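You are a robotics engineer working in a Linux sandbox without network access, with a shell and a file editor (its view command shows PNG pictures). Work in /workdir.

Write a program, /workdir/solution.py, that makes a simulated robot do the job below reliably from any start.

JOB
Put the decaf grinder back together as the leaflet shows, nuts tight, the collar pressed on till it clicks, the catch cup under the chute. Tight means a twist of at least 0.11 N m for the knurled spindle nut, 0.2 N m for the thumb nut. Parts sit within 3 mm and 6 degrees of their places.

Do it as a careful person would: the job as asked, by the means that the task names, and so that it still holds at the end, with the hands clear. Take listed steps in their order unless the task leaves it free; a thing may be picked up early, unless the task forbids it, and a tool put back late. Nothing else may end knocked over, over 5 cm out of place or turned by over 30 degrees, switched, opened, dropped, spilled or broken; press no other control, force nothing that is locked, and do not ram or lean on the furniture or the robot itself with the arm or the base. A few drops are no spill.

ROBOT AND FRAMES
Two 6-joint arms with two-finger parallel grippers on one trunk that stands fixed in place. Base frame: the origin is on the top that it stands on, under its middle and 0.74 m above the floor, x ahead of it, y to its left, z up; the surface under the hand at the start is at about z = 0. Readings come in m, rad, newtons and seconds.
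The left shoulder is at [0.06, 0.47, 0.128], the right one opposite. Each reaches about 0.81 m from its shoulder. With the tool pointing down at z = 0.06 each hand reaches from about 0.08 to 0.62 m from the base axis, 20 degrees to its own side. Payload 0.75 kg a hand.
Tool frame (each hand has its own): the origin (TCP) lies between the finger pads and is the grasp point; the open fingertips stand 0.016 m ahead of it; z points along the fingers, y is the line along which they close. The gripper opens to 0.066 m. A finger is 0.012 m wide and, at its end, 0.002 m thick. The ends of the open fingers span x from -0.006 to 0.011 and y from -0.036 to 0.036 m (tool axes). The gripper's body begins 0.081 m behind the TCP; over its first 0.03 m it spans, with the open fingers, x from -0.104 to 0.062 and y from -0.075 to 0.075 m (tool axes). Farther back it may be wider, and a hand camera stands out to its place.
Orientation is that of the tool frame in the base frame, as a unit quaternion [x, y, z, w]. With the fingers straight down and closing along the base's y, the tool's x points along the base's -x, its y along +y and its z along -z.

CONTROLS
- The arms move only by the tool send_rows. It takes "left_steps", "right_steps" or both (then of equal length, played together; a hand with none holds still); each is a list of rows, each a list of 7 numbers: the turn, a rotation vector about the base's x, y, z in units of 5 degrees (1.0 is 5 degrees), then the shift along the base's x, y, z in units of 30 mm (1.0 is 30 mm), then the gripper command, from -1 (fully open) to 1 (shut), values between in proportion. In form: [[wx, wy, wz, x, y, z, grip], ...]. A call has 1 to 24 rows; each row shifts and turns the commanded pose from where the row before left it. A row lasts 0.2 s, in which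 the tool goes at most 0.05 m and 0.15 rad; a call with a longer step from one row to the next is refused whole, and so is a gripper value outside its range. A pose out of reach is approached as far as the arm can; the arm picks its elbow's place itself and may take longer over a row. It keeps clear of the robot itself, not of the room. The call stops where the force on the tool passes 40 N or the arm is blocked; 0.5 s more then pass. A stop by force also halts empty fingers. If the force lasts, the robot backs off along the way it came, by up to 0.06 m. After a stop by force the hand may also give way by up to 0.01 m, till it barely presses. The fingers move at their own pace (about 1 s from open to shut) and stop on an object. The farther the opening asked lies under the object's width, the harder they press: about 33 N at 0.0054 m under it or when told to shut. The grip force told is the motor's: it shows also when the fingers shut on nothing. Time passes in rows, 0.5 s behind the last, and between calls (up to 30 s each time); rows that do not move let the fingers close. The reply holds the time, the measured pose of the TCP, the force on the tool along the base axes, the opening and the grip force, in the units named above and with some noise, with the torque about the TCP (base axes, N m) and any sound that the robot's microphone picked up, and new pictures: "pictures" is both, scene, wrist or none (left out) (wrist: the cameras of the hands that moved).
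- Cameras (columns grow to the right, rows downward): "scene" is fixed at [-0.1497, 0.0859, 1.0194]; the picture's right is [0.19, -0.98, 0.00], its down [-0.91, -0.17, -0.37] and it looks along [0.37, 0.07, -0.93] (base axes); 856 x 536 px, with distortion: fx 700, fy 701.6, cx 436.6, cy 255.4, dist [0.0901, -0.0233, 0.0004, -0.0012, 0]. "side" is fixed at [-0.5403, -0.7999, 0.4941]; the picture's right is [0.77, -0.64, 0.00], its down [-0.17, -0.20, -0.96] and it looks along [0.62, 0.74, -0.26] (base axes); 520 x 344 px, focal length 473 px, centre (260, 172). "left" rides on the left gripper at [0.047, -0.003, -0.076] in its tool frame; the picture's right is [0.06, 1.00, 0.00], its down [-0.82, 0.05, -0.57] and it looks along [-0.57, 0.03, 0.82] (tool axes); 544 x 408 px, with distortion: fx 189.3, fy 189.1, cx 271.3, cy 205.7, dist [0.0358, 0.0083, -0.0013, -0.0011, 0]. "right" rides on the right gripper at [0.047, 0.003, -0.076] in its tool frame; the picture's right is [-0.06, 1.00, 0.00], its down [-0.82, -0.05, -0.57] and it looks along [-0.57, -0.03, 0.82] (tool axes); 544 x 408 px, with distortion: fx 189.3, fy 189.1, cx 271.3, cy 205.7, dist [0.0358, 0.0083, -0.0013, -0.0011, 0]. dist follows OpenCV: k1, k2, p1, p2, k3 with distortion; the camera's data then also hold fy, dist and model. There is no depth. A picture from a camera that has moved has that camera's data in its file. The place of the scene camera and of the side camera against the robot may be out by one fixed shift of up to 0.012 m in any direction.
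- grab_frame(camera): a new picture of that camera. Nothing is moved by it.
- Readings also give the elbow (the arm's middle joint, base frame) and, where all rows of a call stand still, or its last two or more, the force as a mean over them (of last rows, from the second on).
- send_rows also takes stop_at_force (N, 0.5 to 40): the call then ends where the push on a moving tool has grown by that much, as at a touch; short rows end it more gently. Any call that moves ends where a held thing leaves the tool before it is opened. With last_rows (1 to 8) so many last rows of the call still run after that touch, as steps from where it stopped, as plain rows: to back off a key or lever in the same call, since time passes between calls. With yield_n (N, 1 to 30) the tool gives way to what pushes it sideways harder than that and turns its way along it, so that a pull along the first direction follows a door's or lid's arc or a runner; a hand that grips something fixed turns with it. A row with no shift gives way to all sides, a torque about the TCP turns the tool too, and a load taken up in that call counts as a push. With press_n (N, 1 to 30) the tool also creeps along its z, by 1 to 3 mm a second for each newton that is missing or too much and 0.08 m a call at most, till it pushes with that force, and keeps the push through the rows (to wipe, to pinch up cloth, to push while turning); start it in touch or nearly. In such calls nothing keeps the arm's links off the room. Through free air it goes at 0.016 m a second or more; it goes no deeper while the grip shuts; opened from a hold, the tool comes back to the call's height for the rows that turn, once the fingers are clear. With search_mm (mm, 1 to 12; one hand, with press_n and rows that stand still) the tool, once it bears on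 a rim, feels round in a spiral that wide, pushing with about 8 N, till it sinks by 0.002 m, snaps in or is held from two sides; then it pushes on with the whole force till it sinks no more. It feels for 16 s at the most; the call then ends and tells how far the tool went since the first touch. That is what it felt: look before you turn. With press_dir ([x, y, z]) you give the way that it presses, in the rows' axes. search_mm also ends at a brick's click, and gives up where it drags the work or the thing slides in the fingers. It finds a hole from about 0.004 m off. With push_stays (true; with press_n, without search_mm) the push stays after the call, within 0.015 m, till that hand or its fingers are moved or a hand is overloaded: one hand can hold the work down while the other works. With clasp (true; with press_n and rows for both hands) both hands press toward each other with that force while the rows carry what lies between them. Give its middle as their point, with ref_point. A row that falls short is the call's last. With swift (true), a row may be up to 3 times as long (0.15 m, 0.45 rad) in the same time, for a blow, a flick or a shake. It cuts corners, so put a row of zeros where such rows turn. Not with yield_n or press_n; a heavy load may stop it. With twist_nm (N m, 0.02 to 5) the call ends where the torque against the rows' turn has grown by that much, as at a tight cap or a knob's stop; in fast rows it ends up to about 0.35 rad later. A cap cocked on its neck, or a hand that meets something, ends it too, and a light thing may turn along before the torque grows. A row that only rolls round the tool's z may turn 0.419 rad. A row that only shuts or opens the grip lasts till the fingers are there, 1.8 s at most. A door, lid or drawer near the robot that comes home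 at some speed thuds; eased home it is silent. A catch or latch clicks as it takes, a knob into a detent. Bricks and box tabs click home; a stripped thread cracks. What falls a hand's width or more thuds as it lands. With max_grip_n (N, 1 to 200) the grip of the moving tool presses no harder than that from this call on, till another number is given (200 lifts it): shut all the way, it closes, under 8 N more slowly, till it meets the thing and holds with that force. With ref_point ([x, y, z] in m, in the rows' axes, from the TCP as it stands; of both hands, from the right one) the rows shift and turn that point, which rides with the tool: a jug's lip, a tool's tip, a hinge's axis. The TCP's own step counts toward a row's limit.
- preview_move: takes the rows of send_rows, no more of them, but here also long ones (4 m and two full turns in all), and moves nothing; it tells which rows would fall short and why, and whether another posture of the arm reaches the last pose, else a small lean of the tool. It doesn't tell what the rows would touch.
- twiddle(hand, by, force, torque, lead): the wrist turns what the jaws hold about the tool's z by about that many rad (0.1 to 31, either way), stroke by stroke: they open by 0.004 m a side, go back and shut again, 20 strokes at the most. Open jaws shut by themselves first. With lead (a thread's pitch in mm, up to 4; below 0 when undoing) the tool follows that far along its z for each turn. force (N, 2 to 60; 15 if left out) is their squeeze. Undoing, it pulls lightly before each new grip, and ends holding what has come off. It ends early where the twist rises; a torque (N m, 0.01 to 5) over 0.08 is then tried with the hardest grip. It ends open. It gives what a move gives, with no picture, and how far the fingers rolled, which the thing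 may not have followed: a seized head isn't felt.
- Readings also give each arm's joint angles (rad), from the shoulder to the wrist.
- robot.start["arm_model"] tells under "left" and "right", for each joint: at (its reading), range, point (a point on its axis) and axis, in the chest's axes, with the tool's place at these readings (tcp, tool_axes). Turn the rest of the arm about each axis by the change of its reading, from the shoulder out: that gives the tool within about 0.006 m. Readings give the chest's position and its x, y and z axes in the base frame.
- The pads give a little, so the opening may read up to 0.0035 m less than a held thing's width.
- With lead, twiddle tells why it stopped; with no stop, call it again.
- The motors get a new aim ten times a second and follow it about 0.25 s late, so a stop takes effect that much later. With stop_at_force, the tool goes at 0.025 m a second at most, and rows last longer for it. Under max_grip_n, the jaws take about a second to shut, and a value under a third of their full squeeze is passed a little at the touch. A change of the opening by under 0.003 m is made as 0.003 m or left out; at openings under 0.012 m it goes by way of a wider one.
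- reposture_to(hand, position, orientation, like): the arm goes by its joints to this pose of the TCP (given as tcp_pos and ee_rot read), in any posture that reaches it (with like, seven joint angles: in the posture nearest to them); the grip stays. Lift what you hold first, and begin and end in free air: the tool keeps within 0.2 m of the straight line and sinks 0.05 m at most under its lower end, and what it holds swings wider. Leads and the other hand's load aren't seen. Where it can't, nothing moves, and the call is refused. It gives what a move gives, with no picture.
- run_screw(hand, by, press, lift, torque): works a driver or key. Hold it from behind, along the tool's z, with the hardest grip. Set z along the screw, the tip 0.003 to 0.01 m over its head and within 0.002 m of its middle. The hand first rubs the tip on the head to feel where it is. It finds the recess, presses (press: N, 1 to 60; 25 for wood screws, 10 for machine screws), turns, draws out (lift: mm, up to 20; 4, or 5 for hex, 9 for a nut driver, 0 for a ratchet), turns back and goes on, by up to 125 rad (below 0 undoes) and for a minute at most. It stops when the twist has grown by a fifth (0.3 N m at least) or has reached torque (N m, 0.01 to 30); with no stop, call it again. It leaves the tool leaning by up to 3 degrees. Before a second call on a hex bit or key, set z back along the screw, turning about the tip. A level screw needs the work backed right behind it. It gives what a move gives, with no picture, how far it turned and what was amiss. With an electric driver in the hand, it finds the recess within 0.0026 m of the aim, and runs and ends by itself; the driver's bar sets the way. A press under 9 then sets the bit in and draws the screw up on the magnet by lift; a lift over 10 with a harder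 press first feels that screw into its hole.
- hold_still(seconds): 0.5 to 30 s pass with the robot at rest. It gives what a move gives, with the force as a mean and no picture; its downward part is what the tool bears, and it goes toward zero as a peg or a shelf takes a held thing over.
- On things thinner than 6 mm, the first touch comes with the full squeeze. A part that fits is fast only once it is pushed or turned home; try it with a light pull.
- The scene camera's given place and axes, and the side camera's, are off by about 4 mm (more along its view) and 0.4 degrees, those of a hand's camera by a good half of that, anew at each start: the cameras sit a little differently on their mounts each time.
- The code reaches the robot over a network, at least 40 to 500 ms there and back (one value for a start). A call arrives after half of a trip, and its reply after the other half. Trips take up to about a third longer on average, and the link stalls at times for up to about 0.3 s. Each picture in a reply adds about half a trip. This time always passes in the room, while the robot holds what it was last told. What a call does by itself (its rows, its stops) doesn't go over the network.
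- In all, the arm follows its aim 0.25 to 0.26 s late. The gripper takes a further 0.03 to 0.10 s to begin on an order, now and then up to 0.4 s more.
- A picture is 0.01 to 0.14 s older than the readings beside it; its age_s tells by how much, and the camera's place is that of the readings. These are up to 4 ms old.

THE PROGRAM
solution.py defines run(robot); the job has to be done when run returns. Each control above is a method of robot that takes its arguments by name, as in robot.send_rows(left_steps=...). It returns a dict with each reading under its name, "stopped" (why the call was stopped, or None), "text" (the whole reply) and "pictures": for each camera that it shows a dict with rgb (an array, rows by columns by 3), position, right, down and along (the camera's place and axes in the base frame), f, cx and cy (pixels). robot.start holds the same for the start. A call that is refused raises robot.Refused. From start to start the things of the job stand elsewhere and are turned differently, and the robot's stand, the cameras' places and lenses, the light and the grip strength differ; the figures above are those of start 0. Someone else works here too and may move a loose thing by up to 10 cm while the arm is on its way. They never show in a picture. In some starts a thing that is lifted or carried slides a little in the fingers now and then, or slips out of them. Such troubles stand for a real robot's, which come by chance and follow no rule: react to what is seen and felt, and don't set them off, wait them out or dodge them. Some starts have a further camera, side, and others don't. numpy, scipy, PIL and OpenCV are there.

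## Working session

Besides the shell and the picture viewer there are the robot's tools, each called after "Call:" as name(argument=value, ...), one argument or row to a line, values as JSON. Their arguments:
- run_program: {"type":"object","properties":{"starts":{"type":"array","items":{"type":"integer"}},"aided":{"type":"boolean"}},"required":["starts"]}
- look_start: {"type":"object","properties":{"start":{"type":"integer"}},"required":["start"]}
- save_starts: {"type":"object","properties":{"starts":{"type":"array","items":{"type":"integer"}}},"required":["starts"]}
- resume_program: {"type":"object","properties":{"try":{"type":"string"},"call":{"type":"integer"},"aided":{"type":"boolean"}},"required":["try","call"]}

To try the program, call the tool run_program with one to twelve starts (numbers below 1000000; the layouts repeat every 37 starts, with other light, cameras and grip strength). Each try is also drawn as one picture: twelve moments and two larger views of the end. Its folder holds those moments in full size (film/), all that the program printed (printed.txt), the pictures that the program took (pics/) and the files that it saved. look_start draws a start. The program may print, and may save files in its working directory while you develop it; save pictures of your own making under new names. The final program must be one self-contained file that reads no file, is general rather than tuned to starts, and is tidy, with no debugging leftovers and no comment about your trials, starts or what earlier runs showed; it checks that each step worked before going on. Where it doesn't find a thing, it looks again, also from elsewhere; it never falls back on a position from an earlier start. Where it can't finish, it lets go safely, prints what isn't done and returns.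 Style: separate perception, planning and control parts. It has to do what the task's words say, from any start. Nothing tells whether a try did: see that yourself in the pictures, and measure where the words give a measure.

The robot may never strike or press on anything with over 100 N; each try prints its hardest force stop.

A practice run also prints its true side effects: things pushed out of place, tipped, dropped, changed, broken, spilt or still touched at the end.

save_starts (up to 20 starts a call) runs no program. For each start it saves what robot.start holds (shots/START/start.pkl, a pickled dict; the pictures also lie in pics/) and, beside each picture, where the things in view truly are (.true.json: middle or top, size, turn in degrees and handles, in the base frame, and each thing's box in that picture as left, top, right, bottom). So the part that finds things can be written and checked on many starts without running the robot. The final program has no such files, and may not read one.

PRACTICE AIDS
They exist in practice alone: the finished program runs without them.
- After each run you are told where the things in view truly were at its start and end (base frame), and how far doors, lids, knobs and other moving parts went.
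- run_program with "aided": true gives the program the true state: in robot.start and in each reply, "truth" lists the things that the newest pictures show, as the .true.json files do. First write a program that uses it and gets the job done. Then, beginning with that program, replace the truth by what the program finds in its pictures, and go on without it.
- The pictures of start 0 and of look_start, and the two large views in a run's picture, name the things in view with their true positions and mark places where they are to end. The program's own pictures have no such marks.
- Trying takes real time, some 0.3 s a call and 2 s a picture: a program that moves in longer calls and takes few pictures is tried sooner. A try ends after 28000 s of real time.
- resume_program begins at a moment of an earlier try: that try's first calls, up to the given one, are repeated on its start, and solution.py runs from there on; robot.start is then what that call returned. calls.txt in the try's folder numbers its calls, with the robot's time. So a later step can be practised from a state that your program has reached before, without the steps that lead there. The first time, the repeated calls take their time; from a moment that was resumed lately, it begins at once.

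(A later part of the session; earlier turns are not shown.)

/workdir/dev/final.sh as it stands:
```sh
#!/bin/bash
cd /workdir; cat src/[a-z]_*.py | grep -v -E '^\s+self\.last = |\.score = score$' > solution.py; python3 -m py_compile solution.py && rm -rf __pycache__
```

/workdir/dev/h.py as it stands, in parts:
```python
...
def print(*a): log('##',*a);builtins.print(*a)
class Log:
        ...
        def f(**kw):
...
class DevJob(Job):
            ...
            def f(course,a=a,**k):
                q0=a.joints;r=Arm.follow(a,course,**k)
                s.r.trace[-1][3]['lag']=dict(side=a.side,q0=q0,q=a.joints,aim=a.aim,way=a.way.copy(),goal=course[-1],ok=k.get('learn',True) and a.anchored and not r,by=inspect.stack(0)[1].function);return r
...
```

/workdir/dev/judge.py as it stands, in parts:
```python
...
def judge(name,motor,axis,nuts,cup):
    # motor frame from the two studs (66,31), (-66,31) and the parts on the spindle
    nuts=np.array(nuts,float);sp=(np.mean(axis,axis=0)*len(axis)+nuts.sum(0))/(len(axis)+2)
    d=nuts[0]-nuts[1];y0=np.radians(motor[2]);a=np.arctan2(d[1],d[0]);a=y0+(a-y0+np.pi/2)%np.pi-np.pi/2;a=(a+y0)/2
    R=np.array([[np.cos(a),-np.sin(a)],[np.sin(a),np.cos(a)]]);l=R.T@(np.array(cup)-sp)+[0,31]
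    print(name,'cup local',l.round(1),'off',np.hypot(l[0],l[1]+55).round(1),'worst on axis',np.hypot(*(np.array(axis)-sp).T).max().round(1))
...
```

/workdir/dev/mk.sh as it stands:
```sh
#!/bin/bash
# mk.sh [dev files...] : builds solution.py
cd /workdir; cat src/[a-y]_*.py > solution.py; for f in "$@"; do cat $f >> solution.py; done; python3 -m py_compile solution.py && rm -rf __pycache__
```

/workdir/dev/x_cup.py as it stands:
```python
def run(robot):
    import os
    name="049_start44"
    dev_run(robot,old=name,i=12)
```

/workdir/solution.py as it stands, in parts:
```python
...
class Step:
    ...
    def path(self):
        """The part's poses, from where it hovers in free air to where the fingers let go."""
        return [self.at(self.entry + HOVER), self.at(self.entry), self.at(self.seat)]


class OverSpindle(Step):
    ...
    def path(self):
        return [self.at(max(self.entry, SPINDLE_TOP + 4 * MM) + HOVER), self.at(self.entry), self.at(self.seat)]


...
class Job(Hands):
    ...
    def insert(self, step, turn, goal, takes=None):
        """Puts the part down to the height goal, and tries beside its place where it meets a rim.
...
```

Call:
resume_program(
  try="049_start44",
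  call=1023,
  aided=true,
)

```text
start 44: the program ran to its end; ended at 2009 s after 90 calls; force stops 0; side effects: none; picture: runs/051_start44/film.png
truly, at the start (base frame, m): grinder motor middle [0.414, 0.125, 0.078], turned 89.0 degrees; brass bearing middle [0.414, 0.447, 0.004], turned -179.0 degrees; sweeper middle [0.264, 0.463, 0.005], turned -148.0 degrees; cone burr middle [0.371, 0.333, 0.01], turned 141.0 degrees; red bush middle [0.058, 0.192, 0.005], turned 15.0 degrees; burr housing middle [0.149, 0.095, 0.017], turned -21.0 degrees; ring burr middle [0.532, -0.049, 0.014], turned -58.0 degrees; bean hopper middle [0.351, -0.266, 0.038], turned 80.0 degrees; knobbed lid middle [0.502, -0.143, 0.014], turned 3.0 degrees; catch cup middle [0.4, -0.152, 0.029], turned -64.0 degrees; knurled spindle nut middle [0.229, 0.559, 0.006], turned 93.0 degrees; thumb nut middle [0.2, 0.01, 0.007], turned 84.0 degrees; thumb nut middle [0.218, -0.085, 0.007], turned -90.0 degrees; grind collar middle [0.302, -0.112, 0.015], turned 1.0 degrees; grinder leaflet middle [0.63, 0.261, 0.133], turned -90.0 degrees; tap handle middle [0.335, -0.48, 0.07], turned 90.0 degrees
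truly, at the end (base frame, m): grinder motor middle [0.413, 0.126, 0.078], turned 89.0 degrees; brass bearing middle [0.382, 0.126, 0.104], turned 135.0 degrees; sweeper middle [0.382, 0.126, 0.112], turned 135.0 degrees; cone burr middle [0.382, 0.126, 0.127], turned 126.0 degrees; red bush middle [0.382, 0.126, 0.141], turned 61.0 degrees; burr housing middle [0.382, 0.126, 0.117], turned 89.0 degrees; ring burr middle [0.382, 0.126, 0.128], turned 32.0 degrees; bean hopper middle [0.382, 0.126, 0.183], turned 155.0 degrees; knobbed lid middle [0.382, 0.126, 0.227], turned 62.0 degrees; catch cup middle [0.469, 0.126, 0.041], turned -74.0 degrees; thumb nut middle [0.381, 0.06, 0.115], turned -136.0 degrees; thumb nut middle [0.383, 0.192, 0.115], turned 64.0 degrees; grind collar middle [0.382, 0.126, 0.141], turned 31.0 degrees; tap handle middle [0.275, -0.48, 0.07], turned 90.0 degrees; tap handle middle [0.335, -0.48, 0.07], turned 90.0 degrees; tap handle middle [0.395, -0.48, 0.07], turned 90.0 degrees
fitted 13
calls 89 real 382s
```

```bash
cd /workdir; cut -c1-200 runs/051_start44/log.txt | grep -v preview | tail -9; sed -i 's/049_start44/049_start47/' dev/x_cup.py; dev/mk.sh dev/h.py dev/x_cup.py
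```

```text
  56 motor q 0.65 share 0.30 moved [ 5.   0.3  1.6 -0.2]
  59 load q 0.85 0.79 px 0.9 [25. -1. 10.  1.  3.  1.] 0.0506  
  59 motor q 0.73 share 0.39 moved [-8.7  0.1 -0.5  0.1]
  71 inspect views 1 left [0.86 0.75] says y -56.4 TRUE [0.471, 0.126] local [  1. -58.] z [0.012, 0.07] tilt 0 yaw -77.0 (age 0)
  73 motor q 0.00 share 0.00 moved [0. 0. 0. 0.]
  88 inspect views 1 left [0.82 0.75] says y -54.9 TRUE [0.469, 0.126] local [  1. -56.] z [0.012, 0.07] tilt 0 yaw -74.0 (age 0)
  88 fitted TRUE [0.469, 0.126] local [  1. -56.] z [0.012, 0.07] tilt 0 yaw -74.0 (age 0)
## fitted 13
## calls 89 real 382s
```

Call:
resume_program(
  try="049_start47",
  call=827,
  aided=true,
)

```text
start 47: the program ran to its end; ended at 1330 s after 82 calls; force stops 0; side effects: none; picture: runs/052_start47/film.png
truly, at the start (base frame, m): grinder motor middle [0.386, 0.152, 0.078], turned 95.0 degrees; brass bearing middle [0.235, 0.521, 0.004], turned -61.0 degrees; sweeper middle [0.235, 0.237, 0.005], turned 87.0 degrees; cone burr middle [0.163, 0.287, 0.01], turned 77.0 degrees; red bush middle [0.222, 0.379, 0.005], turned -157.0 degrees; burr housing middle [0.442, 0.443, 0.017], turned -98.0 degrees; ring burr middle [0.329, -0.054, 0.014], turned -129.0 degrees; bean hopper middle [0.611, -0.004, 0.038], turned -142.0 degrees; knobbed lid middle [0.189, 0.144, 0.014], turned -167.0 degrees; catch cup middle [0.226, -0.18, 0.029], turned -172.0 degrees; knurled spindle nut middle [0.145, 0.222, 0.006], turned 37.0 degrees; thumb nut middle [0.361, 0.351, 0.007], turned -177.0 degrees; thumb nut middle [0.076, -0.033, 0.007], turned 131.0 degrees; grind collar middle [0.436, -0.159, 0.015], turned -157.0 degrees; grinder leaflet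 middle [0.614, 0.273, 0.133], turned -89.0 degrees; tap handle middle [0.275, -0.43, 0.07], turned 90.0 degrees
truly, at the end (base frame, m): grinder motor middle [0.384, 0.151, 0.078], turned 94.0 degrees; brass bearing middle [0.354, 0.149, 0.104], turned -126.0 degrees; sweeper middle [0.354, 0.149, 0.112], turned 51.0 degrees; cone burr middle [0.353, 0.149, 0.127], turned 88.0 degrees; red bush middle [0.354, 0.149, 0.141], turned -19.0 degrees; burr housing middle [0.354, 0.149, 0.117], turned -86.0 degrees; ring burr middle [0.353, 0.148, 0.128], turned -111.0 degrees; bean hopper middle [0.355, 0.149, 0.183], turned 26.0 degrees; knobbed lid middle [0.355, 0.149, 0.227], turned -130.0 degrees; catch cup middle [0.439, 0.154, 0.041], turned -22.0 degrees; knurled spindle nut middle [0.353, 0.149, 0.153], turned 93.0 degrees; thumb nut middle [0.358, 0.083, 0.115], turned -99.0 degrees; thumb nut middle [0.349, 0.215, 0.115], turned 144.0 degrees; grind collar middle [0.354, 0.149, 0.141], turned -93.0 degrees; tap handle middle [0.275, -0.43, 0.07], turned 90.0 degrees; tap handle middle [0.335, -0.43, 0.07], turned 90.0 degrees
fitted 13
calls 81 real 284s
```

```bash
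cd /workdir; cut -c1-200 runs/052_start47/log.txt | grep -v preview | tail -7; dev/final.sh; wc -l solution.py; awk 'length>120' solution.py | wc -l; python3 -m pyflakes solution.py 2>&1 | head; grep -n -i -E "start ?[0-9]|trial|debug|pickle|open\(|truth|self\.last|\.score" solution.py | head
```

```text
  57 motor q 0.93 share 0.11 moved [0. 0. 0. 0.]
  59 load q 0.77 0.81 px 1.4 [-51.  -1.  43.  -0.  -3.   1.] 0.0508  
  59 motor q 0.95 share 0.12 moved [0. 0. 0. 0.]
  80 inspect views 1 left [0.81 0.77] says y -53.7 TRUE [0.439, 0.154] local [ -0.8 -55.1] z [0.012, 0.07] tilt 0 yaw -22.0 (age 0)
  80 fitted TRUE [0.439, 0.154] local [ -0.8 -55.1] z [0.012, 0.07] tilt 0 yaw -22.0 (age 0)
## fitted 13
## calls 81 real 284s
2587 solution.py
0
python3.13: No module named pyflakes
```

Call:
run_program(
  starts=[103550,247996,2504,491671,399043,272642,244281,140317,582137,84137],
)

```text
start 103550: the program ran to its end; ended at 1416 s after 937 calls; force stops 0; side effects: none; picture: runs/053_start103550/film.png
truly, at the start (base frame, m): grinder motor middle [0.387, 0.161, 0.078], turned -104.0 degrees; brass bearing middle [0.288, 0.38, 0.004], turned -99.0 degrees; sweeper middle [0.193, 0.389, 0.005], turned 16.0 degrees; cone burr middle [0.165, 0.244, 0.01], turned -106.0 degrees; red bush middle [0.393, 0.585, 0.005], turned -9.0 degrees; burr housing middle [0.417, 0.414, 0.017], turned -156.0 degrees; ring burr middle [0.222, -0.132, 0.014], turned -70.0 degrees; bean hopper middle [0.618, -0.05, 0.038], turned -39.0 degrees; knobbed lid middle [0.219, 0.039, 0.014], turned 41.0 degrees; catch cup middle [0.391, -0.227, 0.029], turned 7.0 degrees; knurled spindle nut middle [0.285, 0.564, 0.006], turned -118.0 degrees; thumb nut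 middle [0.231, 0.229, 0.007], turned 64.0 degrees; thumb nut middle [0.404, -0.004, 0.007], turned -86.0 degrees; grind collar middle [0.37, -0.115, 0.015], turned 130.0 degrees; tap handle middle [0.335, -0.43, 0.07], turned 90.0 degrees; grinder leaflet middle [0.629, 0.302, 0.133], turned -90.0 degrees
truly, at the end (base frame, m): grinder motor middle [0.383, 0.163, 0.078], turned -105.0 degrees; sweeper middle [0.414, 0.155, 0.112], turned 135.0 degrees; cone burr middle [0.414, 0.155, 0.127], turned -75.0 degrees; burr housing middle [0.413, 0.155, 0.117], turned -105.0 degrees; ring burr middle [0.414, 0.155, 0.128], turned -42.0 degrees; bean hopper middle [0.413, 0.155, 0.183], turned 157.0 degrees; knobbed lid middle [0.413, 0.155, 0.227], turned 71.0 degrees; catch cup middle [0.332, 0.178, 0.041], turned -98.0 degrees; knurled spindle nut middle [0.413, 0.155, 0.153], turned -158.0 degrees; thumb nut middle [0.43, 0.219, 0.115], turned 172.0 degrees; thumb nut middle [0.396, 0.091, 0.115], turned 87.0 degrees; grind collar middle [0.413, 0.155, 0.141], turned 88.0 degrees; tap handle middle [0.275, -0.43, 0.07], turned 90.0 degrees; tap handle middle [0.335, -0.43, 0.07], turned 90.0 degrees; tap handle middle [0.395, -0.43, 0.07], turned 90.0 degrees; tap lever middle [0.275, -0.49, 0.037], turned -90.0 degrees
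Trying again: the grind collar is not where it was seen.
The grinder is back together.

start 247996: the program ran to its end; ended at 1150 s after 779 calls; force stops 0; side effects: none; picture: runs/053_start247996/film.png
truly, at the start (base frame, m): grinder motor middle [0.31, 0.128, 0.078], turned -5.0 degrees; brass bearing middle [0.284, 0.51, 0.004], turned -80.0 degrees; sweeper middle [0.321, 0.446, 0.005], turned -170.0 degrees; cone burr middle [0.34, 0.518, 0.01], turned -31.0 degrees; red bush middle [0.371, 0.45, 0.005], turned 140.0 degrees; burr housing middle [0.353, 0.328, 0.017], turned 82.0 degrees; ring burr middle [0.141, -0.082, 0.014], turned 53.0 degrees; bean hopper middle [0.522, -0.063, 0.038], turned -95.0 degrees; knobbed lid middle [0.385, -0.183, 0.014], turned 1.0 degrees; catch cup middle [0.152, 0.022, 0.029], turned 151.0 degrees; knurled spindle nut middle [0.132, 0.265, 0.006], turned 14.0 degrees; thumb nut middle [0.227, -0.165, 0.007], turned -133.0 degrees; thumb nut middle [0.427, -0.034, 0.007], turned -70.0 degrees; grind collar middle [0.337, -0.085, 0.015], turned -131.0 degrees; grinder leaflet middle [0.595, 0.282, 0.133], turned -92.0 degrees; tap handle middle [0.275, -0.43, 0.07], turned 90.0 degrees
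truly, at the end (base frame, m): grinder motor middle [0.311, 0.129, 0.078], turned -5.0 degrees; brass bearing middle [0.313, 0.159, 0.104], turned -146.0 degrees; sweeper middle [0.314, 0.159, 0.112], turned 131.0 degrees; cone burr middle [0.314, 0.16, 0.127], turned -95.0 degrees; red bush middle [0.314, 0.16, 0.141], turned 91.0 degrees; burr housing middle [0.314, 0.159, 0.117], turned -4.0 degrees; ring burr middle [0.315, 0.159, 0.128], turned 92.0 degrees; bean hopper middle [0.314, 0.159, 0.183], turned -41.0 degrees; knobbed lid middle [0.313, 0.16, 0.227], turned 56.0 degrees; catch cup middle [0.307, 0.075, 0.041], turned 42.0 degrees; knurled spindle nut middle [0.314, 0.16, 0.153], turned 69.0 degrees; thumb nut middle [0.38, 0.154, 0.115], turned -64.0 degrees; thumb nut middle [0.248, 0.165, 0.115], turned 11.0 degrees; grind collar middle [0.314, 0.159, 0.141], turned 99.0 degrees; tap handle middle [0.275, -0.43, 0.07], turned 90.0 degrees; tap handle middle [0.335, -0.43, 0.07], turned 90.0 degrees
The grinder is back together.

start 2504: the program ran to its end; ended at 2168 s after 1154 calls; force stops 0; side effects: none; picture: runs/053_start2504/film.png
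truly, at the start (base frame, m): grinder motor middle [0.34, 0.217, 0.078], turned -91.0 degrees; brass bearing middle [0.229, 0.371, 0.004], turned 120.0 degrees; sweeper middle [0.191, 0.472, 0.005], turned 157.0 degrees; cone burr middle [0.249, 0.013, 0.01], turned 72.0 degrees; red bush middle [0.111, 0.612, 0.005], turned 102.0 degrees; burr housing middle [0.368, 0.441, 0.017], turned -42.0 degrees; ring burr middle [0.224, -0.218, 0.014], turned 124.0 degrees; bean hopper middle [0.453, -0.019, 0.038], turned 83.0 degrees; knobbed lid middle [0.254, -0.071, 0.014], turned 174.0 degrees; catch cup middle [0.562, -0.05, 0.029], turned 38.0 degrees; knurled spindle nut middle [0.25, 0.423, 0.006], turned -152.0 degrees; thumb nut middle [0.132, 0.183, 0.007], turned 136.0 degrees; thumb nut middle [0.121, 0.02, 0.007], turned 74.0 degrees; grind collar middle [0.088, -0.081, 0.015], turned 155.0 degrees; tap handle middle [0.345, -0.38, 0.07], turned 90.0 degrees; tap handle middle [0.285, -0.38, 0.07], turned 90.0 degrees
truly, at the end (base frame, m): grinder motor middle [0.34, 0.218, 0.078], turned -91.0 degrees; brass bearing middle [0.371, 0.217, 0.104], turned 149.0 degrees; sweeper middle [0.371, 0.217, 0.112], turned 134.0 degrees; cone burr middle [0.371, 0.217, 0.127], turned 102.0 degrees; burr housing middle [0.371, 0.217, 0.117], turned -91.0 degrees; ring burr middle [0.37, 0.217, 0.128], turned 168.0 degrees; bean hopper middle [0.372, 0.217, 0.183], turned 97.0 degrees; knobbed lid middle [0.372, 0.218, 0.227], turned -156.0 degrees; catch cup middle [0.286, 0.219, 0.041], turned 37.0 degrees; knurled spindle nut middle [0.371, 0.217, 0.153], turned 172.0 degrees; thumb nut middle [0.37, 0.151, 0.115], turned 172.0 degrees; thumb nut middle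 [0.371, 0.283, 0.115], turned 84.0 degrees; grind collar middle [0.371, 0.217, 0.141], turned 170.0 degrees; tap handle middle [0.225, -0.38, 0.07], turned 90.0 degrees; tap handle middle [0.285, -0.38, 0.07], turned 90.0 degrees; tap handle middle [0.345, -0.38, 0.07], turned 90.0 degrees
Trying again: no hand can get at the sweeper.
Trying again: no hand can get at the sweeper.
Trying again: no hand can get at the sweeper.
Trying again: there is no room to take the sweeper.
Trying again: the red bush is not where it was seen.
Trying again: a part has slipped out of the left hand.
The grinder is back together.

start 491671: the program ran to its end; ended at 1314 s after 915 calls; force stops 0; side effects: none; picture: runs/053_start491671/film.png
truly, at the start (base frame, m): grinder motor middle [0.391, 0.074, 0.078], turned 108.0 degrees; brass bearing middle [0.317, 0.424, 0.004], turned 42.0 degrees; sweeper middle [0.357, 0.299, 0.005], turned -45.0 degrees; cone burr middle [0.103, 0.276, 0.01], turned 23.0 degrees; red bush middle [0.192, 0.312, 0.005], turned 72.0 degrees; burr housing middle [0.477, 0.349, 0.017], turned 93.0 degrees; ring burr middle [0.203, 0.115, 0.014], turned -45.0 degrees; bean hopper middle [0.34, -0.11, 0.038], turned -65.0 degrees; knobbed lid middle [0.136, -0.075, 0.014], turned -38.0 degrees; catch cup middle [0.521, -0.185, 0.029], turned 164.0 degrees; knurled spindle nut middle [0.375, 0.439, 0.006], turned 40.0 degrees; thumb nut middle [0.103, 0.116, 0.007], turned -112.0 degrees; thumb nut middle [0.449, -0.159, 0.007], turned -153.0 degrees; grind collar middle [0.227, -0.056, 0.015], turned -2.0 degrees; grinder leaflet middle [0.629, 0.234, 0.133], turned -91.0 degrees; tap handle middle [0.335, -0.43, 0.07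], turned 90.0 degrees
truly, at the end (base frame, m): grinder motor middle [0.391, 0.074, 0.078], turned 108.0 degrees; cone burr middle [0.361, 0.064, 0.127], turned 42.0 degrees; red bush middle [0.361, 0.065, 0.141], turned 60.0 degrees; burr housing middle [0.361, 0.065, 0.117], turned 108.0 degrees; ring burr middle [0.36, 0.065, 0.128], turned -57.0 degrees; bean hopper middle [0.36, 0.065, 0.183], turned 122.0 degrees; knobbed lid middle [0.36, 0.065, 0.227], turned -4.0 degrees; catch cup middle [0.442, 0.093, 0.041], turned -77.0 degrees; knurled spindle nut middle [0.361, 0.065, 0.153], turned 17.0 degrees; thumb nut middle [0.382, 0.002, 0.115], turned -77.0 degrees; thumb nut middle [0.341, 0.127, 0.115], turned -25.0 degrees; grind collar middle [0.361, 0.065, 0.141], turned 17.0 degrees; tap handle middle [0.275, -0.43, 0.07], turned 90.0 degrees; tap handle middle [0.335, -0.43, 0.07], turned 90.0 degrees; tap handle middle [0.395, -0.43, 0.07], turned 90.0 degrees; tap lever middle [0.275, -0.49, 0.037], turned -90.0 degrees
Trying again: the bean hopper does not go into its place.
The grinder is back together.

start 399043: the program ran to its end; ended at 1388 s after 978 calls; force stops 0; side effects: none; picture: runs/053_start399043/film.png
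truly, at the start (base frame, m): grinder motor middle [0.387, 0.097, 0.078], turned -93.0 degrees; brass bearing middle [0.155, 0.144, 0.004], turned -70.0 degrees; sweeper middle [0.321, 0.459, 0.005], turned -154.0 degrees; cone burr middle [0.253, -0.024, 0.01], turned -98.0 degrees; red bush middle [0.432, 0.239, 0.005], turned 92.0 degrees; burr housing middle [0.281, 0.317, 0.017], turned 172.0 degrees; ring burr middle [0.324, -0.105, 0.014], turned -175.0 degrees; bean hopper middle [0.41, -0.126, 0.038], turned 73.0 degrees; knobbed lid middle [0.139, -0.036, 0.014], turned 1.0 degrees; catch cup middle [0.152, 0.062, 0.029], turned 113.0 degrees; knurled spindle nut middle [0.168, 0.296, 0.006], turned -70.0 degrees; thumb nut middle [0.52, -0.217, 0.007], turned 36.0 degrees; thumb nut middle [0.588, 0.008, 0.007], turned 82.0 degrees; grind collar middle [0.306, -0.233, 0.015], turned 92.0 degrees; grinder leaflet middle [0.603, 0.311, 0.133], turned -89.0 degrees; tap handle middle [0.335, -0.48, 0.07], turned 90.0 degrees
truly, at the end (base frame, m): grinder motor middle [0.385, 0.1, 0.078], turned -92.0 degrees; brass bearing middle [0.416, 0.1, 0.104], turned -44.0 degrees; sweeper middle [0.416, 0.099, 0.112], turned 134.0 degrees; cone burr middle [0.416, 0.1, 0.127], turned -53.0 degrees; burr housing middle [0.416, 0.1, 0.117], turned 88.0 degrees; ring burr middle [0.417, 0.099, 0.128], turned -148.0 degrees; bean hopper middle [0.415, 0.1, 0.183], turned 131.0 degrees; knobbed lid middle [0.415, 0.101, 0.227], turned 165.0 degrees; catch cup middle [0.329, 0.104, 0.041], turned 3.0 degrees; thumb nut middle [0.413, 0.033, 0.115], turned 127.0 degrees; thumb nut middle [0.418, 0.165, 0.115], turned -53.0 degrees; grind collar middle [0.416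, 0.1, 0.141], turned 176.0 degrees; tap handle middle [0.275, -0.48, 0.07], turned 90.0 degrees; tap handle middle [0.335, -0.48, 0.07], turned 90.0 degrees; tap handle middle [0.395, -0.48, 0.07], turned 90.0 degrees; tap lever middle [0.275, -0.54, 0.037], turned -90.0 degrees
Trying again: a part has slipped out of the right hand.
The grinder is back together.

start 272642: the program ran to its end; ended at 1223 s after 800 calls; force stops 0; side effects: none; picture: runs/053_start272642/film.png
truly, at the start (base frame, m): grinder motor middle [0.309, 0.172, 0.078], turned -92.0 degrees; brass bearing middle [0.234, 0.426, 0.004], turned 157.0 degrees; sweeper middle [0.175, 0.358, 0.005], turned 82.0 degrees; cone burr middle [0.396, 0.382, 0.01], turned 14.0 degrees; red bush middle [0.331, 0.4, 0.005], turned 52.0 degrees; burr housing middle [0.236, 0.577, 0.017], turned -29.0 degrees; ring burr middle [0.439, 0.0, 0.014], turned 131.0 degrees; bean hopper middle [0.142, 0.119, 0.038], turned 175.0 degrees; knobbed lid middle [0.587, -0.05, 0.014], turned -120.0 degrees; catch cup middle [0.341, -0.071, 0.029], turned 143.0 degrees; knurled spindle nut middle [0.351, 0.45, 0.006], turned -52.0 degrees; thumb nut middle [0.253, 0.0, 0.007], turned -103.0 degrees; thumb nut middle [0.307, -0.157, 0.007], turned -168.0 degrees; grind collar middle [0.117, -0.05, 0.015], turned 171.0 degrees; grinder leaflet middle [0.572, 0.279, 0.133], turned -92.0 degrees; tap handle middle [0.345, -0.43, 0.07], turned 90.0 degrees
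truly, at the end (base frame, m): grinder motor middle [0.309, 0.172, 0.078], turned -92.0 degrees; brass bearing middle [0.34, 0.171, 0.104], turned 170.0 degrees; sweeper middle [0.34, 0.171, 0.112], turned 43.0 degrees; red bush middle [0.34, 0.171, 0.141], turned 21.0 degrees; burr housing middle [0.34, 0.171, 0.117], turned -92.0 degrees; bean hopper middle [0.34, 0.171, 0.183], turned -157.0 degrees; knobbed lid middle [0.339, 0.172, 0.227], turned 43.0 degrees; catch cup middle [0.255, 0.175, 0.041], turned -160.0 degrees; knurled spindle nut middle [0.34, 0.171, 0.153], turned -72.0 degrees; thumb nut middle [0.343, 0.237, 0.115], turned 44.0 degrees; thumb nut middle [0.337, 0.105, 0.115], turned -17.0 degrees; grind collar middle [0.34, 0.171, 0.141], turned 154.0 degrees; tap handle middle [0.225, -0.43, 0.07], turned 90.0 degrees; tap handle middle [0.285, -0.43, 0.07], turned 90.0 degrees; tap handle middle [0.345, -0.43, 0.07], turned 90.0 degrees; tap lever middle [0.225, -0.49, 0.037], turned -90.0 degrees
Trying again: the grind collar is not where it was seen.
The grinder is back together.

start 244281: the program ran to its end; ended at 1667 s after 931 calls; force stops 0; side effects: none; picture: runs/053_start244281/film.png
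truly, at the start (base frame, m): grinder motor middle [0.414, 0.125, 0.078], turned 89.0 degrees; brass bearing middle [0.414, 0.447, 0.004], turned -179.0 degrees; sweeper middle [0.264, 0.463, 0.005], turned -148.0 degrees; cone burr middle [0.371, 0.333, 0.01], turned 141.0 degrees; red bush middle [0.058, 0.192, 0.005], turned 15.0 degrees; burr housing middle [0.149, 0.095, 0.017], turned -21.0 degrees; ring burr middle [0.532, -0.049, 0.014], turned -58.0 degrees; bean hopper middle [0.351, -0.266, 0.038], turned 80.0 degrees; knobbed lid middle [0.502, -0.143, 0.014], turned 3.0 degrees; catch cup middle [0.4, -0.152, 0.029], turned -64.0 degrees; knurled spindle nut middle [0.229, 0.559, 0.006], turned 93.0 degrees; thumb nut middle [0.2, 0.01, 0.007], turned 84.0 degrees; thumb nut middle [0.218, -0.085, 0.007], turned -90.0 degrees; grind collar middle [0.302, -0.112, 0.015], turned 1.0 degrees; grinder leaflet middle [0.63, 0.261, 0.133], turned -90.0 degrees
truly, at the end (base frame, m): grinder motor middle [0.411, 0.125, 0.078], turned 88.0 degrees; brass bearing middle [0.38, 0.126, 0.104], turned 137.0 degrees; sweeper middle [0.38, 0.126, 0.112], turned 134.0 degrees; cone burr middle [0.38, 0.126, 0.127], turned 126.0 degrees; red bush middle [0.381, 0.126, 0.141], turned 60.0 degrees; burr housing middle [0.381, 0.126, 0.117], turned 88.0 degrees; ring burr middle [0.38, 0.127, 0.128], turned 31.0 degrees; bean hopper middle [0.381, 0.127, 0.183], turned 155.0 degrees; knobbed lid middle [0.381, 0.126, 0.227], turned 62.0 degrees; catch cup middle [0.468, 0.125, 0.041], turned -78.0 degrees; thumb nut middle [0.378, 0.06, 0.115], turned -147.0 degrees; thumb nut middle [0.382, 0.192, 0.115], turned 72.0 degrees; grind collar middle [0.381, 0.126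, 0.141], turned 30.0 degrees; tap handle middle [0.275, -0.48, 0.07], turned 90.0 degrees; tap handle middle [0.335, -0.48, 0.07], turned 90.0 degrees; tap handle middle [0.395, -0.48, 0.07], turned 90.0 degrees
Trying again: a part has slipped out of the left hand.
The grinder is back together.

start 140317: the program ran to its end; ended at 1718 s after 1036 calls; force stops 0; side effects: none; picture: runs/053_start140317/film.png
truly, at the start (base frame, m): grinder motor middle [0.365, 0.067, 0.078], turned -92.0 degrees; brass bearing middle [0.404, 0.382, 0.004], turned -14.0 degrees; sweeper middle [0.148, 0.155, 0.005], turned -56.0 degrees; cone burr middle [0.442, 0.515, 0.01], turned -64.0 degrees; red bush middle [0.349, 0.406, 0.005], turned -153.0 degrees; burr housing middle [0.41, 0.277, 0.017], turned 156.0 degrees; ring burr middle [0.413, -0.234, 0.014], turned -131.0 degrees; bean hopper middle [0.206, -0.066, 0.038], turned 139.0 degrees; knobbed lid middle [0.451, -0.146, 0.014], turned -23.0 degrees; catch cup middle [0.208, 0.067, 0.029], turned 8.0 degrees; knurled spindle nut middle [0.37, 0.456, 0.006], turned 128.0 degrees; thumb nut middle [0.246, 0.269, 0.007], turned -142.0 degrees; thumb nut middle [0.188, 0.213, 0.007], turned 166.0 degrees; grind collar middle [0.222, -0.173, 0.015], turned 5.0 degrees; tap handle middle [0.275, -0.48, 0.07], turned 90.0 degrees; tap handle middle [0.335, -0.48, 0.07], turned 90.0 degrees
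truly, at the end (base frame, m): grinder motor middle [0.362, 0.069, 0.078], turned -93.0 degrees; brass bearing middle [0.393, 0.068, 0.104], turned -34.0 degrees; sweeper middle [0.393, 0.067, 0.112], turned -48.0 degrees; cone burr middle [0.393, 0.068, 0.127], turned -128.0 degrees; burr housing middle [0.392, 0.068, 0.117], turned 87.0 degrees; ring burr middle [0.392, 0.069, 0.128], turned -74.0 degrees; bean hopper middle [0.392, 0.068, 0.183], turned 165.0 degrees; knobbed lid middle [0.393, 0.068, 0.227], turned 154.0 degrees; catch cup middle [0.308, 0.07, 0.041], turned -108.0 degrees; knurled spindle nut middle [0.393, 0.068, 0.153], turned 108.0 degrees; thumb nut middle [0.396, 0.134, 0.115], turned -29.0 degrees; thumb nut middle [0.389, 0.002, 0.115], turned -126.0 degrees; grind collar middle [0.392, 0.068, 0.141], turned -59.0 degrees; tap handle middle [0.275, -0.48, 0.07], turned 90.0 degrees; tap handle middle [0.335, -0.48, 0.07], turned 90.0 degrees; tap handle middle [0.395, -0.48, 0.07], turned 90.0 degrees
Trying again: the brass bearing is not where it was seen.
Trying again: a part has slipped out of the left hand.
Trying again: a part has slipped out of the left hand.
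The grinder is back together.

start 582137: the program ran to its end; ended at 1095 s after 771 calls; force stops 0; side effects: none; picture: runs/053_start582137/film.png
truly, at the start (base frame, m): grinder motor middle [0.202, 0.056, 0.078], turned -88.0 degrees; brass bearing middle [0.314, 0.293, 0.004], turned 11.0 degrees; sweeper middle [0.372, 0.24, 0.005], turned 145.0 degrees; cone burr middle [0.307, 0.232, 0.01], turned -105.0 degrees; red bush middle [0.254, 0.309, 0.005], turned 78.0 degrees; burr housing middle [0.367, 0.098, 0.017], turned 91.0 degrees; ring burr middle [0.475, 0.024, 0.014], turned -16.0 degrees; bean hopper middle [0.636, 0.021, 0.038], turned -139.0 degrees; knobbed lid middle [0.533, -0.117, 0.014], turned -14.0 degrees; catch cup middle [0.325, -0.197, 0.029], turned 2.0 degrees; knurled spindle nut middle [0.262, 0.436, 0.006], turned -151.0 degrees; thumb nut middle [0.434, 0.147, 0.007], turned 109.0 degrees; thumb nut middle [0.201, -0.136, 0.007], turned 18.0 degrees; grind collar middle [0.107, -0.122, 0.015], turned -14.0 degrees; grinder leaflet middle [0.606, 0.306, 0.133], turned -93.0 degrees; tap handle middle [0.335, -0.48, 0.07], turned 90.0 degrees
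truly, at the end (base frame, m): grinder motor middle [0.202, 0.056, 0.078], turned -88.0 degrees; brass bearing middle [0.233, 0.057, 0.104], turned -16.0 degrees; sweeper middle [0.233, 0.057, 0.112], turned 107.0 degrees; cone burr middle [0.233, 0.057, 0.127], turned 152.0 degrees; red bush middle [0.233, 0.057, 0.141], turned 51.0 degrees; burr housing middle [0.233, 0.058, 0.117], turned 92.0 degrees; ring burr middle [0.232, 0.058, 0.128], turned -44.0 degrees; bean hopper middle [0.233, 0.057, 0.183], turned 28.0 degrees; knobbed lid middle [0.233, 0.058, 0.227], turned -26.0 degrees; catch cup middle [0.147, 0.053, 0.041], turned 126.0 degrees; knurled spindle nut middle [0.233, 0.057, 0.153], turned -168.0 degrees; thumb nut middle [0.231, 0.123, 0.115], turned -128.0 degrees; thumb nut middle [0.236, -0.009, 0.115], turned 50.0 degrees; grind collar middle [0.233, 0.058, 0.141], turned 20.0 degrees; tap handle middle [0.275, -0.48, 0.07], turned 90.0 degrees; tap handle middle [0.335, -0.48, 0.07], turned 90.0 degrees
The grinder is back together.

start 84137: the program ran to its end; ended at 1803 s after 931 calls; force stops 0; side effects: none; picture: runs/053_start84137/film.png
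truly, at the start (base frame, m): grinder motor middle [0.39, 0.095, 0.078], turned 85.0 degrees; brass bearing middle [0.368, 0.294, 0.004], turned 81.0 degrees; sweeper middle [0.204, 0.076, 0.005], turned -52.0 degrees; cone burr middle [0.384, 0.358, 0.01], turned 92.0 degrees; red bush middle [0.106, 0.235, 0.005], turned -94.0 degrees; burr housing middle [0.306, 0.525, 0.017], turned 175.0 degrees; ring burr middle [0.23, 0.245, 0.014], turned -42.0 degrees; bean hopper middle [0.454, -0.085, 0.038], turned -13.0 degrees; knobbed lid middle [0.213, -0.257, 0.014], turned 163.0 degrees; catch cup middle [0.573, -0.083, 0.029], turned -25.0 degrees; knurled spindle nut middle [0.474, 0.428, 0.006], turned 180.0 degrees; thumb nut middle [0.334, 0.241, 0.007], turned 23.0 degrees; thumb nut middle [0.398, -0.209, 0.007], turned -140.0 degrees; grind collar middle [0.154, -0.131, 0.015], turned -34.0 degrees; grinder leaflet middle [0.623, 0.257, 0.133], turned -89.0 degrees
truly, at the end (base frame, m): grinder motor middle [0.389, 0.094, 0.078], turned 85.0 degrees; brass bearing middle [0.358, 0.096, 0.104], turned 60.0 degrees; sweeper middle [0.359, 0.097, 0.112], turned 40.0 degrees; cone burr middle [0.358, 0.097, 0.127], turned 72.0 degrees; red bush middle [0.359, 0.096, 0.141], turned -69.0 degrees; burr housing middle [0.359, 0.096, 0.117], turned 85.0 degrees; ring burr middle [0.359, 0.097, 0.128], turned -32.0 degrees; bean hopper middle [0.358, 0.096, 0.183], turned 175.0 degrees; knobbed lid middle [0.358, 0.096, 0.227], turned -157.0 degrees; catch cup middle [0.446, 0.091, 0.041], turned 136.0 degrees; thumb nut middle [0.353, 0.031, 0.115], turned -174.0 degrees; thumb nut middle [0.364, 0.163, 0.115], turned 70.0 degrees; grind collar middle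 [0.359, 0.096, 0.141], turned -10.0 degrees; tap handle middle [0.275, -0.48, 0.07], turned 90.0 degrees; tap handle middle [0.335, -0.48, 0.07], turned 90.0 degrees; tap handle middle [0.395, -0.48, 0.07], turned 90.0 degrees
Stopped: the catch cup stays 0.8 mm short of its place.
Not in place: catch cup.
```

```bash
cd /workdir; cp solution.py /tmp/final_053.py; cmp solution.py runs/053_start84137/solution.py && echo same; cat > /tmp/j53.py <<'EOF'
import sys; sys.path.insert(0,'/workdir/dev')
from judge import judge
judge(103550,(383,163,-105),[(414,155),(414,155),(413,155),(414,155),(413,155),(413,155),(413,155),(413,155)],[(430,219),(396,91)],(332,178))
judge(247996,(311,129,-5),[(313,159),(314,159),(314,160),(314,160),(314,159),(315,159),(314,159),(313,160),(314,160),(314,159)],[(380,154),(248,165)],(307,75))
judge(2504,(340,218,-91),[(371,217),(371,217),(371,217),(371,217),(370,217),(372,217),(372,218),(371,217),(371,217)],[(370,151),(371,283)],(286,219))
judge(491671,(391,74,108),[(361,64),(361,65),(361,65),(360,65),(360,65),(360,65),(361,65),(361,65)],[(382,2),(341,127)],(442,93))
judge(399043,(385,100,-92),[(416,100),(416,99),(416,100),(416,100),(417,99),(415,100),(415,101),(416,100)],[(413,33),(418,165)],(329,104))
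judge(272642,(309,172,-92),[(340,171)]*6+[(339,172),(340,171)],[(343,237),(337,105)],(255,175))
judge(244281,(411,125,88),[(380,126),(380,126),(380,126),(381,126),(381,126),(380,127),(381,127),(381,126),(381,126)],[(378,60),(382,192)],(468,125))
judge(140317,(362,69,-93),[(393,68),(393,67),(393,68),(392,68),(392,69),(392,68),(393,68),(393,68),(392,68)],[(396,134),(389,2)],(308,70))
judge(582137,(202,56,-88),[(233,57)]*4+[(233,58),(232,58),(233,57),(233,58),(233,57),(233,58)],[(231,123),(236,-9)],(147,53))
judge(84137,(389,94,85),[(358,96),(359,97),(358,97),(359,96),(359,96),(359,97),(358,96),(358,96),(359,96)],[(353,31),(364,163)],(446,91))
EOF
python3 /tmp/j53.py; ls runs/053_start84137; tail -70 runs/053_start84137/calls.txt | awk '{printf "%s:%s ",$1,substr($4,1,4)}'; ls runs/053_start84137/pics | grep png | sort -n | tail -12
```

```text
same
103550 cup local [ -1.3 -53.5] off 2.0 worst on axis 0.7
247996 cup local [  0.3 -53.7] off 1.3 worst on axis 1.2
2504 cup local [ -0.8 -54. ] off 1.3 worst on axis 1.4
491671 cup local [  1.6 -54.9] off 1.6 worst on axis 0.8
399043 cup local [ -1.1 -55.9] off 1.5 worst on axis 1.5
272642 cup local [ -0.5 -54. ] off 1.1 worst on axis 1.3
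244281 cup local [  1.7 -56.5] off 2.3 worst on axis 1.0
140317 cup local [  2.5 -53.5] off 2.9 worst on axis 1.1
582137 cup local [  1.2 -55.1] off 1.2 worst on axis 1.2
84137 cup local [  2.  -56.6] off 2.6 worst on axis 0.8
calls.txt
film
film.png
pics
printed.txt
solution.py
862:send 863:grab 864:send 865:send 866:send 867:send 868:send 869:grab 870:send 871:send 872:grab 873:send 874:send 875:send 876:send 877:send 878:send 879:repo 880:send 881:send 882:send 883:grab 884:send 885:grab 886:send 887:send 888:send 889:send 890:send 891:send 892:send 893:send 894:send 895:send 896:send 897:send 898:grab 899:send 900:grab 901:send 902:send 903:send 904:send 905:send 906:send 907:send 908:send 909:send 910:send 911:send 912:send 913:grab 914:send 915:grab 916:send 917:send 918:send 919:send 920:send 921:send 922:send 923:send 924:send 925:send 926:send 927:send 928:send 929:send 930:grab 931:send 914_left.png
925_left.png
927_left.png
933_left.png
936_left.png
947_left.png
949_left.png
962_left.png
964_left.png
978_left.png
980_left.png
995_left.png
```

View /workdir/runs/053_start84137/film.png

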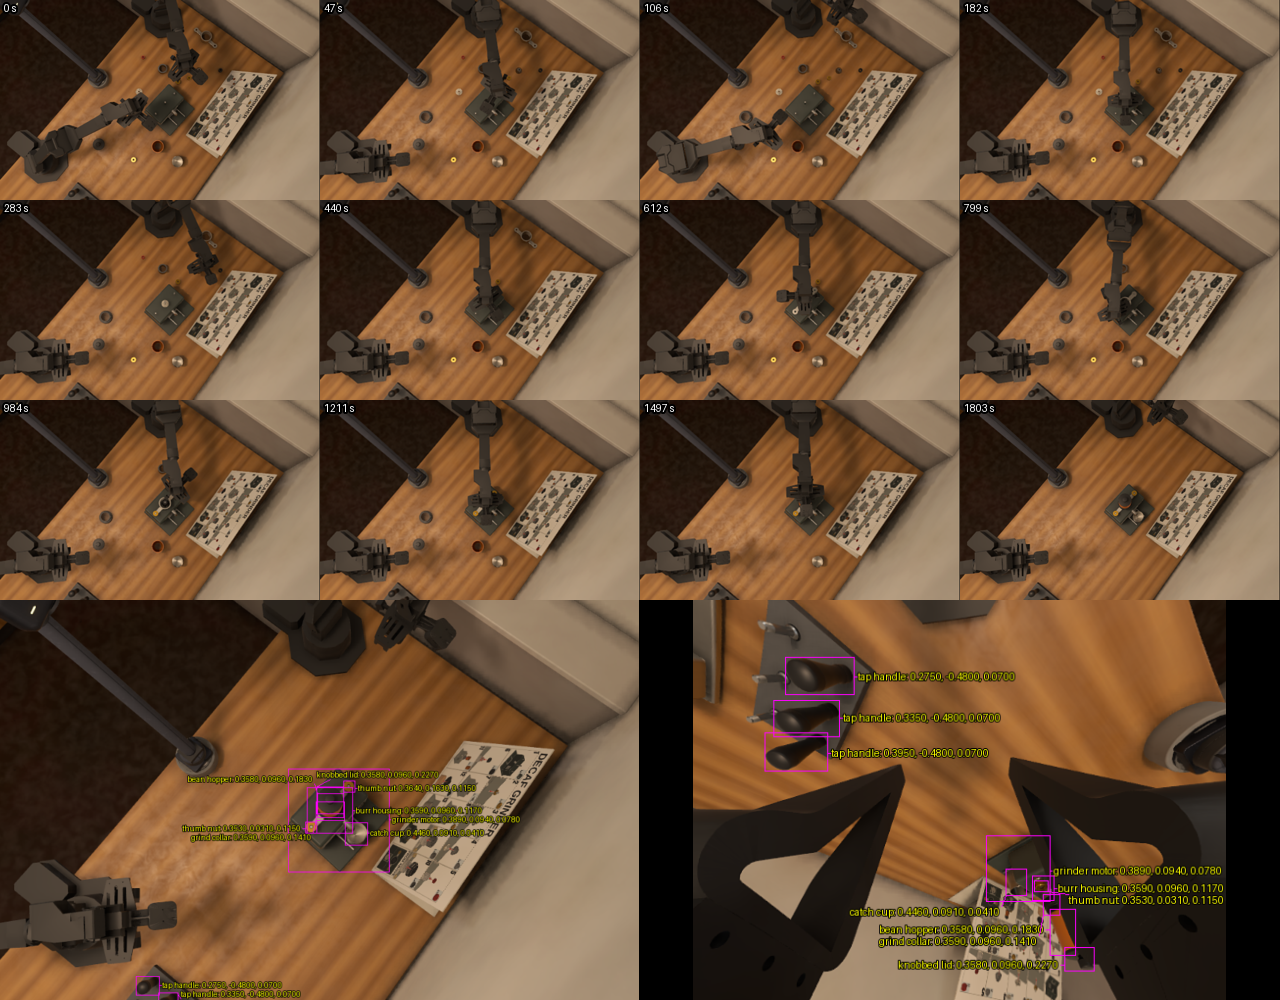

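```bash
cd /workdir; export OMP_NUM_THREADS=1 OPENBLAS_NUM_THREADS=1; python3 dev/judge.py | cut -c1-50; cat src/d_fit.py; python3 - <<'EOF'
import cv2,numpy as np,glob,re
fs=sorted(glob.glob('/workdir/runs/053_start84137/pics/*_left.png'),key=lambda f:int(re.findall(r'(\d+)_left',f)[0]))[-6:]
print([f.split('/')[-1] for f in fs])
im=[cv2.imread(f) for f in fs]
cv2.imwrite('/tmp/m.png',np.vstack([np.hstack(im[:3]),np.hstack(im[3:])]))
EOF
```

```text
626109 cup local [  1.2 -56.2] off 1.7 worst on ax
622129 cup local [ -0.3 -54. ] off 1.0 worst on ax
389835 cup local [ -0.9 -55.7] off 1.1 worst on ax
355414 cup local [ -1.  -55.6] off 1.1 worst on ax
530109 cup local [ -1.3 -56.8] off 2.2 worst on ax
683614 cup local [  0.2 -55. ] off 0.2 worst on ax
269087 cup local [ -0.8 -57.8] off 2.9 worst on ax
607496 cup local [ -0.  -55.9] off 0.9 worst on ax
298536 cup local [ -0.3 -55.7] off 0.8 worst on ax
323096 cup local [ -0.8 -54.5] off 0.9 worst on ax


# ======================================================================================================================
# Perception: pictures, and models fitted to their edges
# ======================================================================================================================

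def sample(image, pixels):
    flat = pixels.reshape(len(pixels), -1, 2).astype(np.float32)
    values = cv2.remap(image, flat, None, cv2.INTER_LINEAR, borderMode=cv2.BORDER_REPLICATE)
    return values.reshape(pixels.shape[:-1] + image.shape[2:])


def grain_of(image):
    """The direction of the edge at each pixel, as a vector at the doubled angle that is short for a faint edge."""
    right, down = (cv2.Sobel(image, cv2.CV_32F, k, 1 - k, scale=1 / 8) for k in (1, 0))
    xx, yy, xy = (np.einsum("ijk,ijk->ij", *pair) for pair in ((right, right), (down, down), (right, down)))
    strength = np.sqrt(xx + yy) + 1e-3
    return np.dstack([xx - yy, 2 * xy]) / (strength * (strength + 14))[..., None]


def given_pose(picture):
    axes = np.array([picture["right"], picture["down"], picture["along"]], float).T
    return pose(turn_of(axes), picture["position"])


class View:
    """One picture. Points are given in the camera's frame: right, down and along."""

    def __init__(self, picture, rig, posture):
        self.rig, self.posture = rig, posture
        self.image = cv2.GaussianBlur(np.asarray(picture["rgb"], np.float32), (0, 0), 0.6)
        self.focal = np.array([picture["f"], picture.get("fy", picture["f"])])
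        self.centre = np.array([picture["cx"], picture["cy"]])
        self.distortion = picture.get("dist", (0.0,) * 5)
        self.size = np.array(self.image.shape[1::-1])
        self.screens = []
        self._grain = {}

    @property
    def camera(self):
        return self.rig.camera(self.posture)[0]

    def project(self, points):
        depth = np.maximum(points[..., 2], 1e-3)
        x, y = np.clip(points[..., 0] / depth, -3, 3), np.clip(points[..., 1] / depth, -3, 3)
        k1, k2, p1, p2, k3 = self.distortion
        square = x * x + y * y
        radial = 1 + square * (k1 + square * (k2 + square * k3))
        return self.centre + self.focal * np.stack([x * radial + 2 * p1 * x * y + p2 * (square + 2 * x * x),
                                                    y * radial + p1 * (square + 2 * y * y) + 2 * p2 * x * y], axis=-1)

    def frames(self, pixels, border=4):
        return ((pixels > border) & (pixels < self.size - 1 - border)).all(axis=-1)

    def shows(self, points):
        """Which points lie in the picture and behind none of its screens (solids, with their poses)."""
        shown = self.frames(self.project(points)) & (points[:, 2] > 0.02)
        for solid, place in self.screens:
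            local = inverse(place)
            shown &= ~solid.hides(local[:3, 3], carry(local, points))
        return shown

    def grain(self, blur):
        if not self._grain:
            self._grain[0] = grain_of(self.image)
        if blur not in self._grain:
            self._grain[blur] = cv2.GaussianBlur(self._grain[0], (0, 0), blur)
        return self._grain[blur]

    def nearest_edges(self, pixels, normals, reach):
        """The offset along each normal to the strongest edge near by, and a weight for it."""
        steps = np.arange(-reach - 1, reach + 1.01, 0.25)
        lines = pixels[:, None] + steps[None, :, None] * normals[:, None]
        along = normals[:, None, ::-1] * [-0.7, 0.7]
        profile = sum(sample(self.image, lines + k * along) for k in (-1, 0, 1)) / 3
        contrast, steps = np.linalg.norm(profile[:, 6:] - profile[:, :-6], axis=2), steps[3:-3]
        peaks = np.zeros_like(contrast)
        peaks[:, 1:-1] = (contrast[:, 1:-1] >= contrast[:, 2:]) & (contrast[:, 1:-1] > contrast[:, :-2])
        best = (contrast * peaks * np.exp(-0.5 * (steps / reach) ** 2)).argmax(axis=1).clip(1, len(steps) - 2)
        rows = np.arange(len(best))
        before, top, after = (contrast[rows, best + k] for k in (-1, 0, 1))
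        curvature = np.minimum(before - 2 * top + after, -1e-6)
        offsets = steps[best] + 0.25 * np.clip(0.5 * (before - after) / curvature, -1, 1)
        return offsets, np.clip((top - 4) / 14, 0, 1) * peaks[rows, best]


class Outline:
    """The visible edge points of a shape at a pose in a view, and how a twist of the shape moves their pixels."""

    def __init__(self, view, shape, place):
        points, tangents = shape.edges(inverse(place)[:3, 3])
        shown = view.shows(carry(place, points))
        self.share = shown.mean()
        self.points, tangents = points[shown], tangents[shown]
        self.pixels = view.project(carry(place, self.points))
        nudged = np.stack([view.project(carry(place, self.points + 1e-5 * axis)) for axis in np.eye(3)], axis=2)
        slopes = (nudged - self.pixels[..., None]) / 1e-5
        along = np.einsum("nij,nj->ni", slopes, tangents)
        self.normals = along[:, ::-1] * [-1, 1] / np.linalg.norm(along, axis=1, keepdims=True)
        self.motion = np.concatenate([np.cross(self.points[:, None], slopes), slopes], axis=2)
        self.outward_motion = np.einsum("ni,nij->nj", self.normals, self.motion)

    def support(self, view, twists, blur):
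        """How well the picture's edges run along the outline after each of the twists."""
        pixels = self.pixels + (twists @ self.motion.reshape(-1, 6).T).reshape(len(twists), -1, 2)
        doubled = np.c_[self.normals[:, 0] ** 2 - self.normals[:, 1] ** 2, 2 * self.normals.prod(axis=1)]
        return sample(view.grain(blur), pixels).reshape(len(twists), -1) @ doubled.ravel() / len(doubled)


@dataclass
class Fit:
    """A shape's pose in the camera's frame, with what the edges alone tell about twists from there."""
    place: np.ndarray
    quality: float = 0.0
    share: float = 0.0
    count: int = 0
    information: np.ndarray = None
    pull: np.ndarray = None

    def measurement(self, jitter):
        """The twist that the edges tell, and its information once the covariance jitter is allowed for."""
        kept = np.linalg.inv(np.eye(6) + self.information @ jitter)
        information = kept @ self.information
        return np.linalg.solve(information + np.eye(6), kept @ self.pull), information


def rough_fit(view, shape, guess, root):
    """Searches, on ever finer grids, those directions of doubt that move the outline by more than a pixel."""
    place, span = guess, None
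    while True:
        outline = Outline(view, shape, place)
        if len(outline.points) < 12:
            return place
        if span is None:
            motion = outline.outward_motion @ root / np.sqrt(len(outline.points))
            _, sizes, ways = np.linalg.svd(motion, full_matrices=False)
            span, ways = 3.2 * sizes, ways @ root.T / np.maximum(sizes, 1e-6)[:, None]
        step = 0.7
        while np.prod(2 * np.floor(span / step) + 1) > 6000:
            step *= 1.1
        grid = np.array(list(product(*[np.arange(-count, count + 1) * step for count in np.floor(span / step)])))
        place = place @ twisted(grid[outline.support(view, grid @ ways, round(0.8 * step, 1)).argmax()] @ ways)
        if step < 0.9:
            return place
        span = np.minimum(span, 1.8 * step)


def fit_shape(view, shape, guess, doubt):
    """Fits a shape's edges, from a guess of its pose and the covariance of a twist from that guess."""
    place = rough_fit(view, shape, guess, np.linalg.cholesky(doubt))
    prior = np.zeros((7, 7))
    prior[:6, :6], prior[6, 6] = np.linalg.inv(doubt), 0.15 ** -2
    swell = 0.0
    for reach in (3.0, 2.0, 1.5, 1.5):
        outline = Outline(view, shape, place)
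        if len(outline.points) < 12:
            return Fit(guess)
        offsets, trust = view.nearest_edges(outline.pixels, outline.normals, reach)
        slopes = np.c_[outline.outward_motion, np.ones(len(offsets))]
        so_far, step = np.r_[twist_between(guess, place), 0.0], np.r_[np.zeros(6), swell]
        for _ in range(4):
            misses = offsets - slopes @ step
            weights = trust / (1 + (4 * misses / reach) ** 2) / (0.2 * reach) ** 2
            normal = slopes.T @ (slopes * weights[:, None])
            step = np.linalg.solve(normal + prior, slopes.T @ (weights * offsets) - prior @ so_far)
        place, swell = place @ twisted(step[:6]), step[6]
    misses = offsets - slopes @ step
    pull = slopes.T @ (weights * misses) - prior[6] * swell
    shared = normal[:6, 6] / (normal[6, 6] + prior[6, 6])
    return Fit(place, np.mean(trust * (np.abs(misses) < 0.7)), outline.share, len(offsets),
               normal[:6, :6] - np.outer(shared, normal[6, :6]), pull[:6] - shared * pull[6])


def refit(view, shape, fit):
    """Searches more widely round a fit, which may have caught the wrong edges."""
    from_middle = adjoint(upright(z=0.05))
    doubt = from_middle @ np.diag(np.square([0.015] * 3 + [0.002] * 3)) @ from_middle.T
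    while (wider := fit_shape(view, shape, fit.place, doubt)).quality > fit.quality + 0.04:
        fit = wider
    return fit
['949_left.png', '962_left.png', '964_left.png', '978_left.png', '980_left.png', '995_left.png']
```

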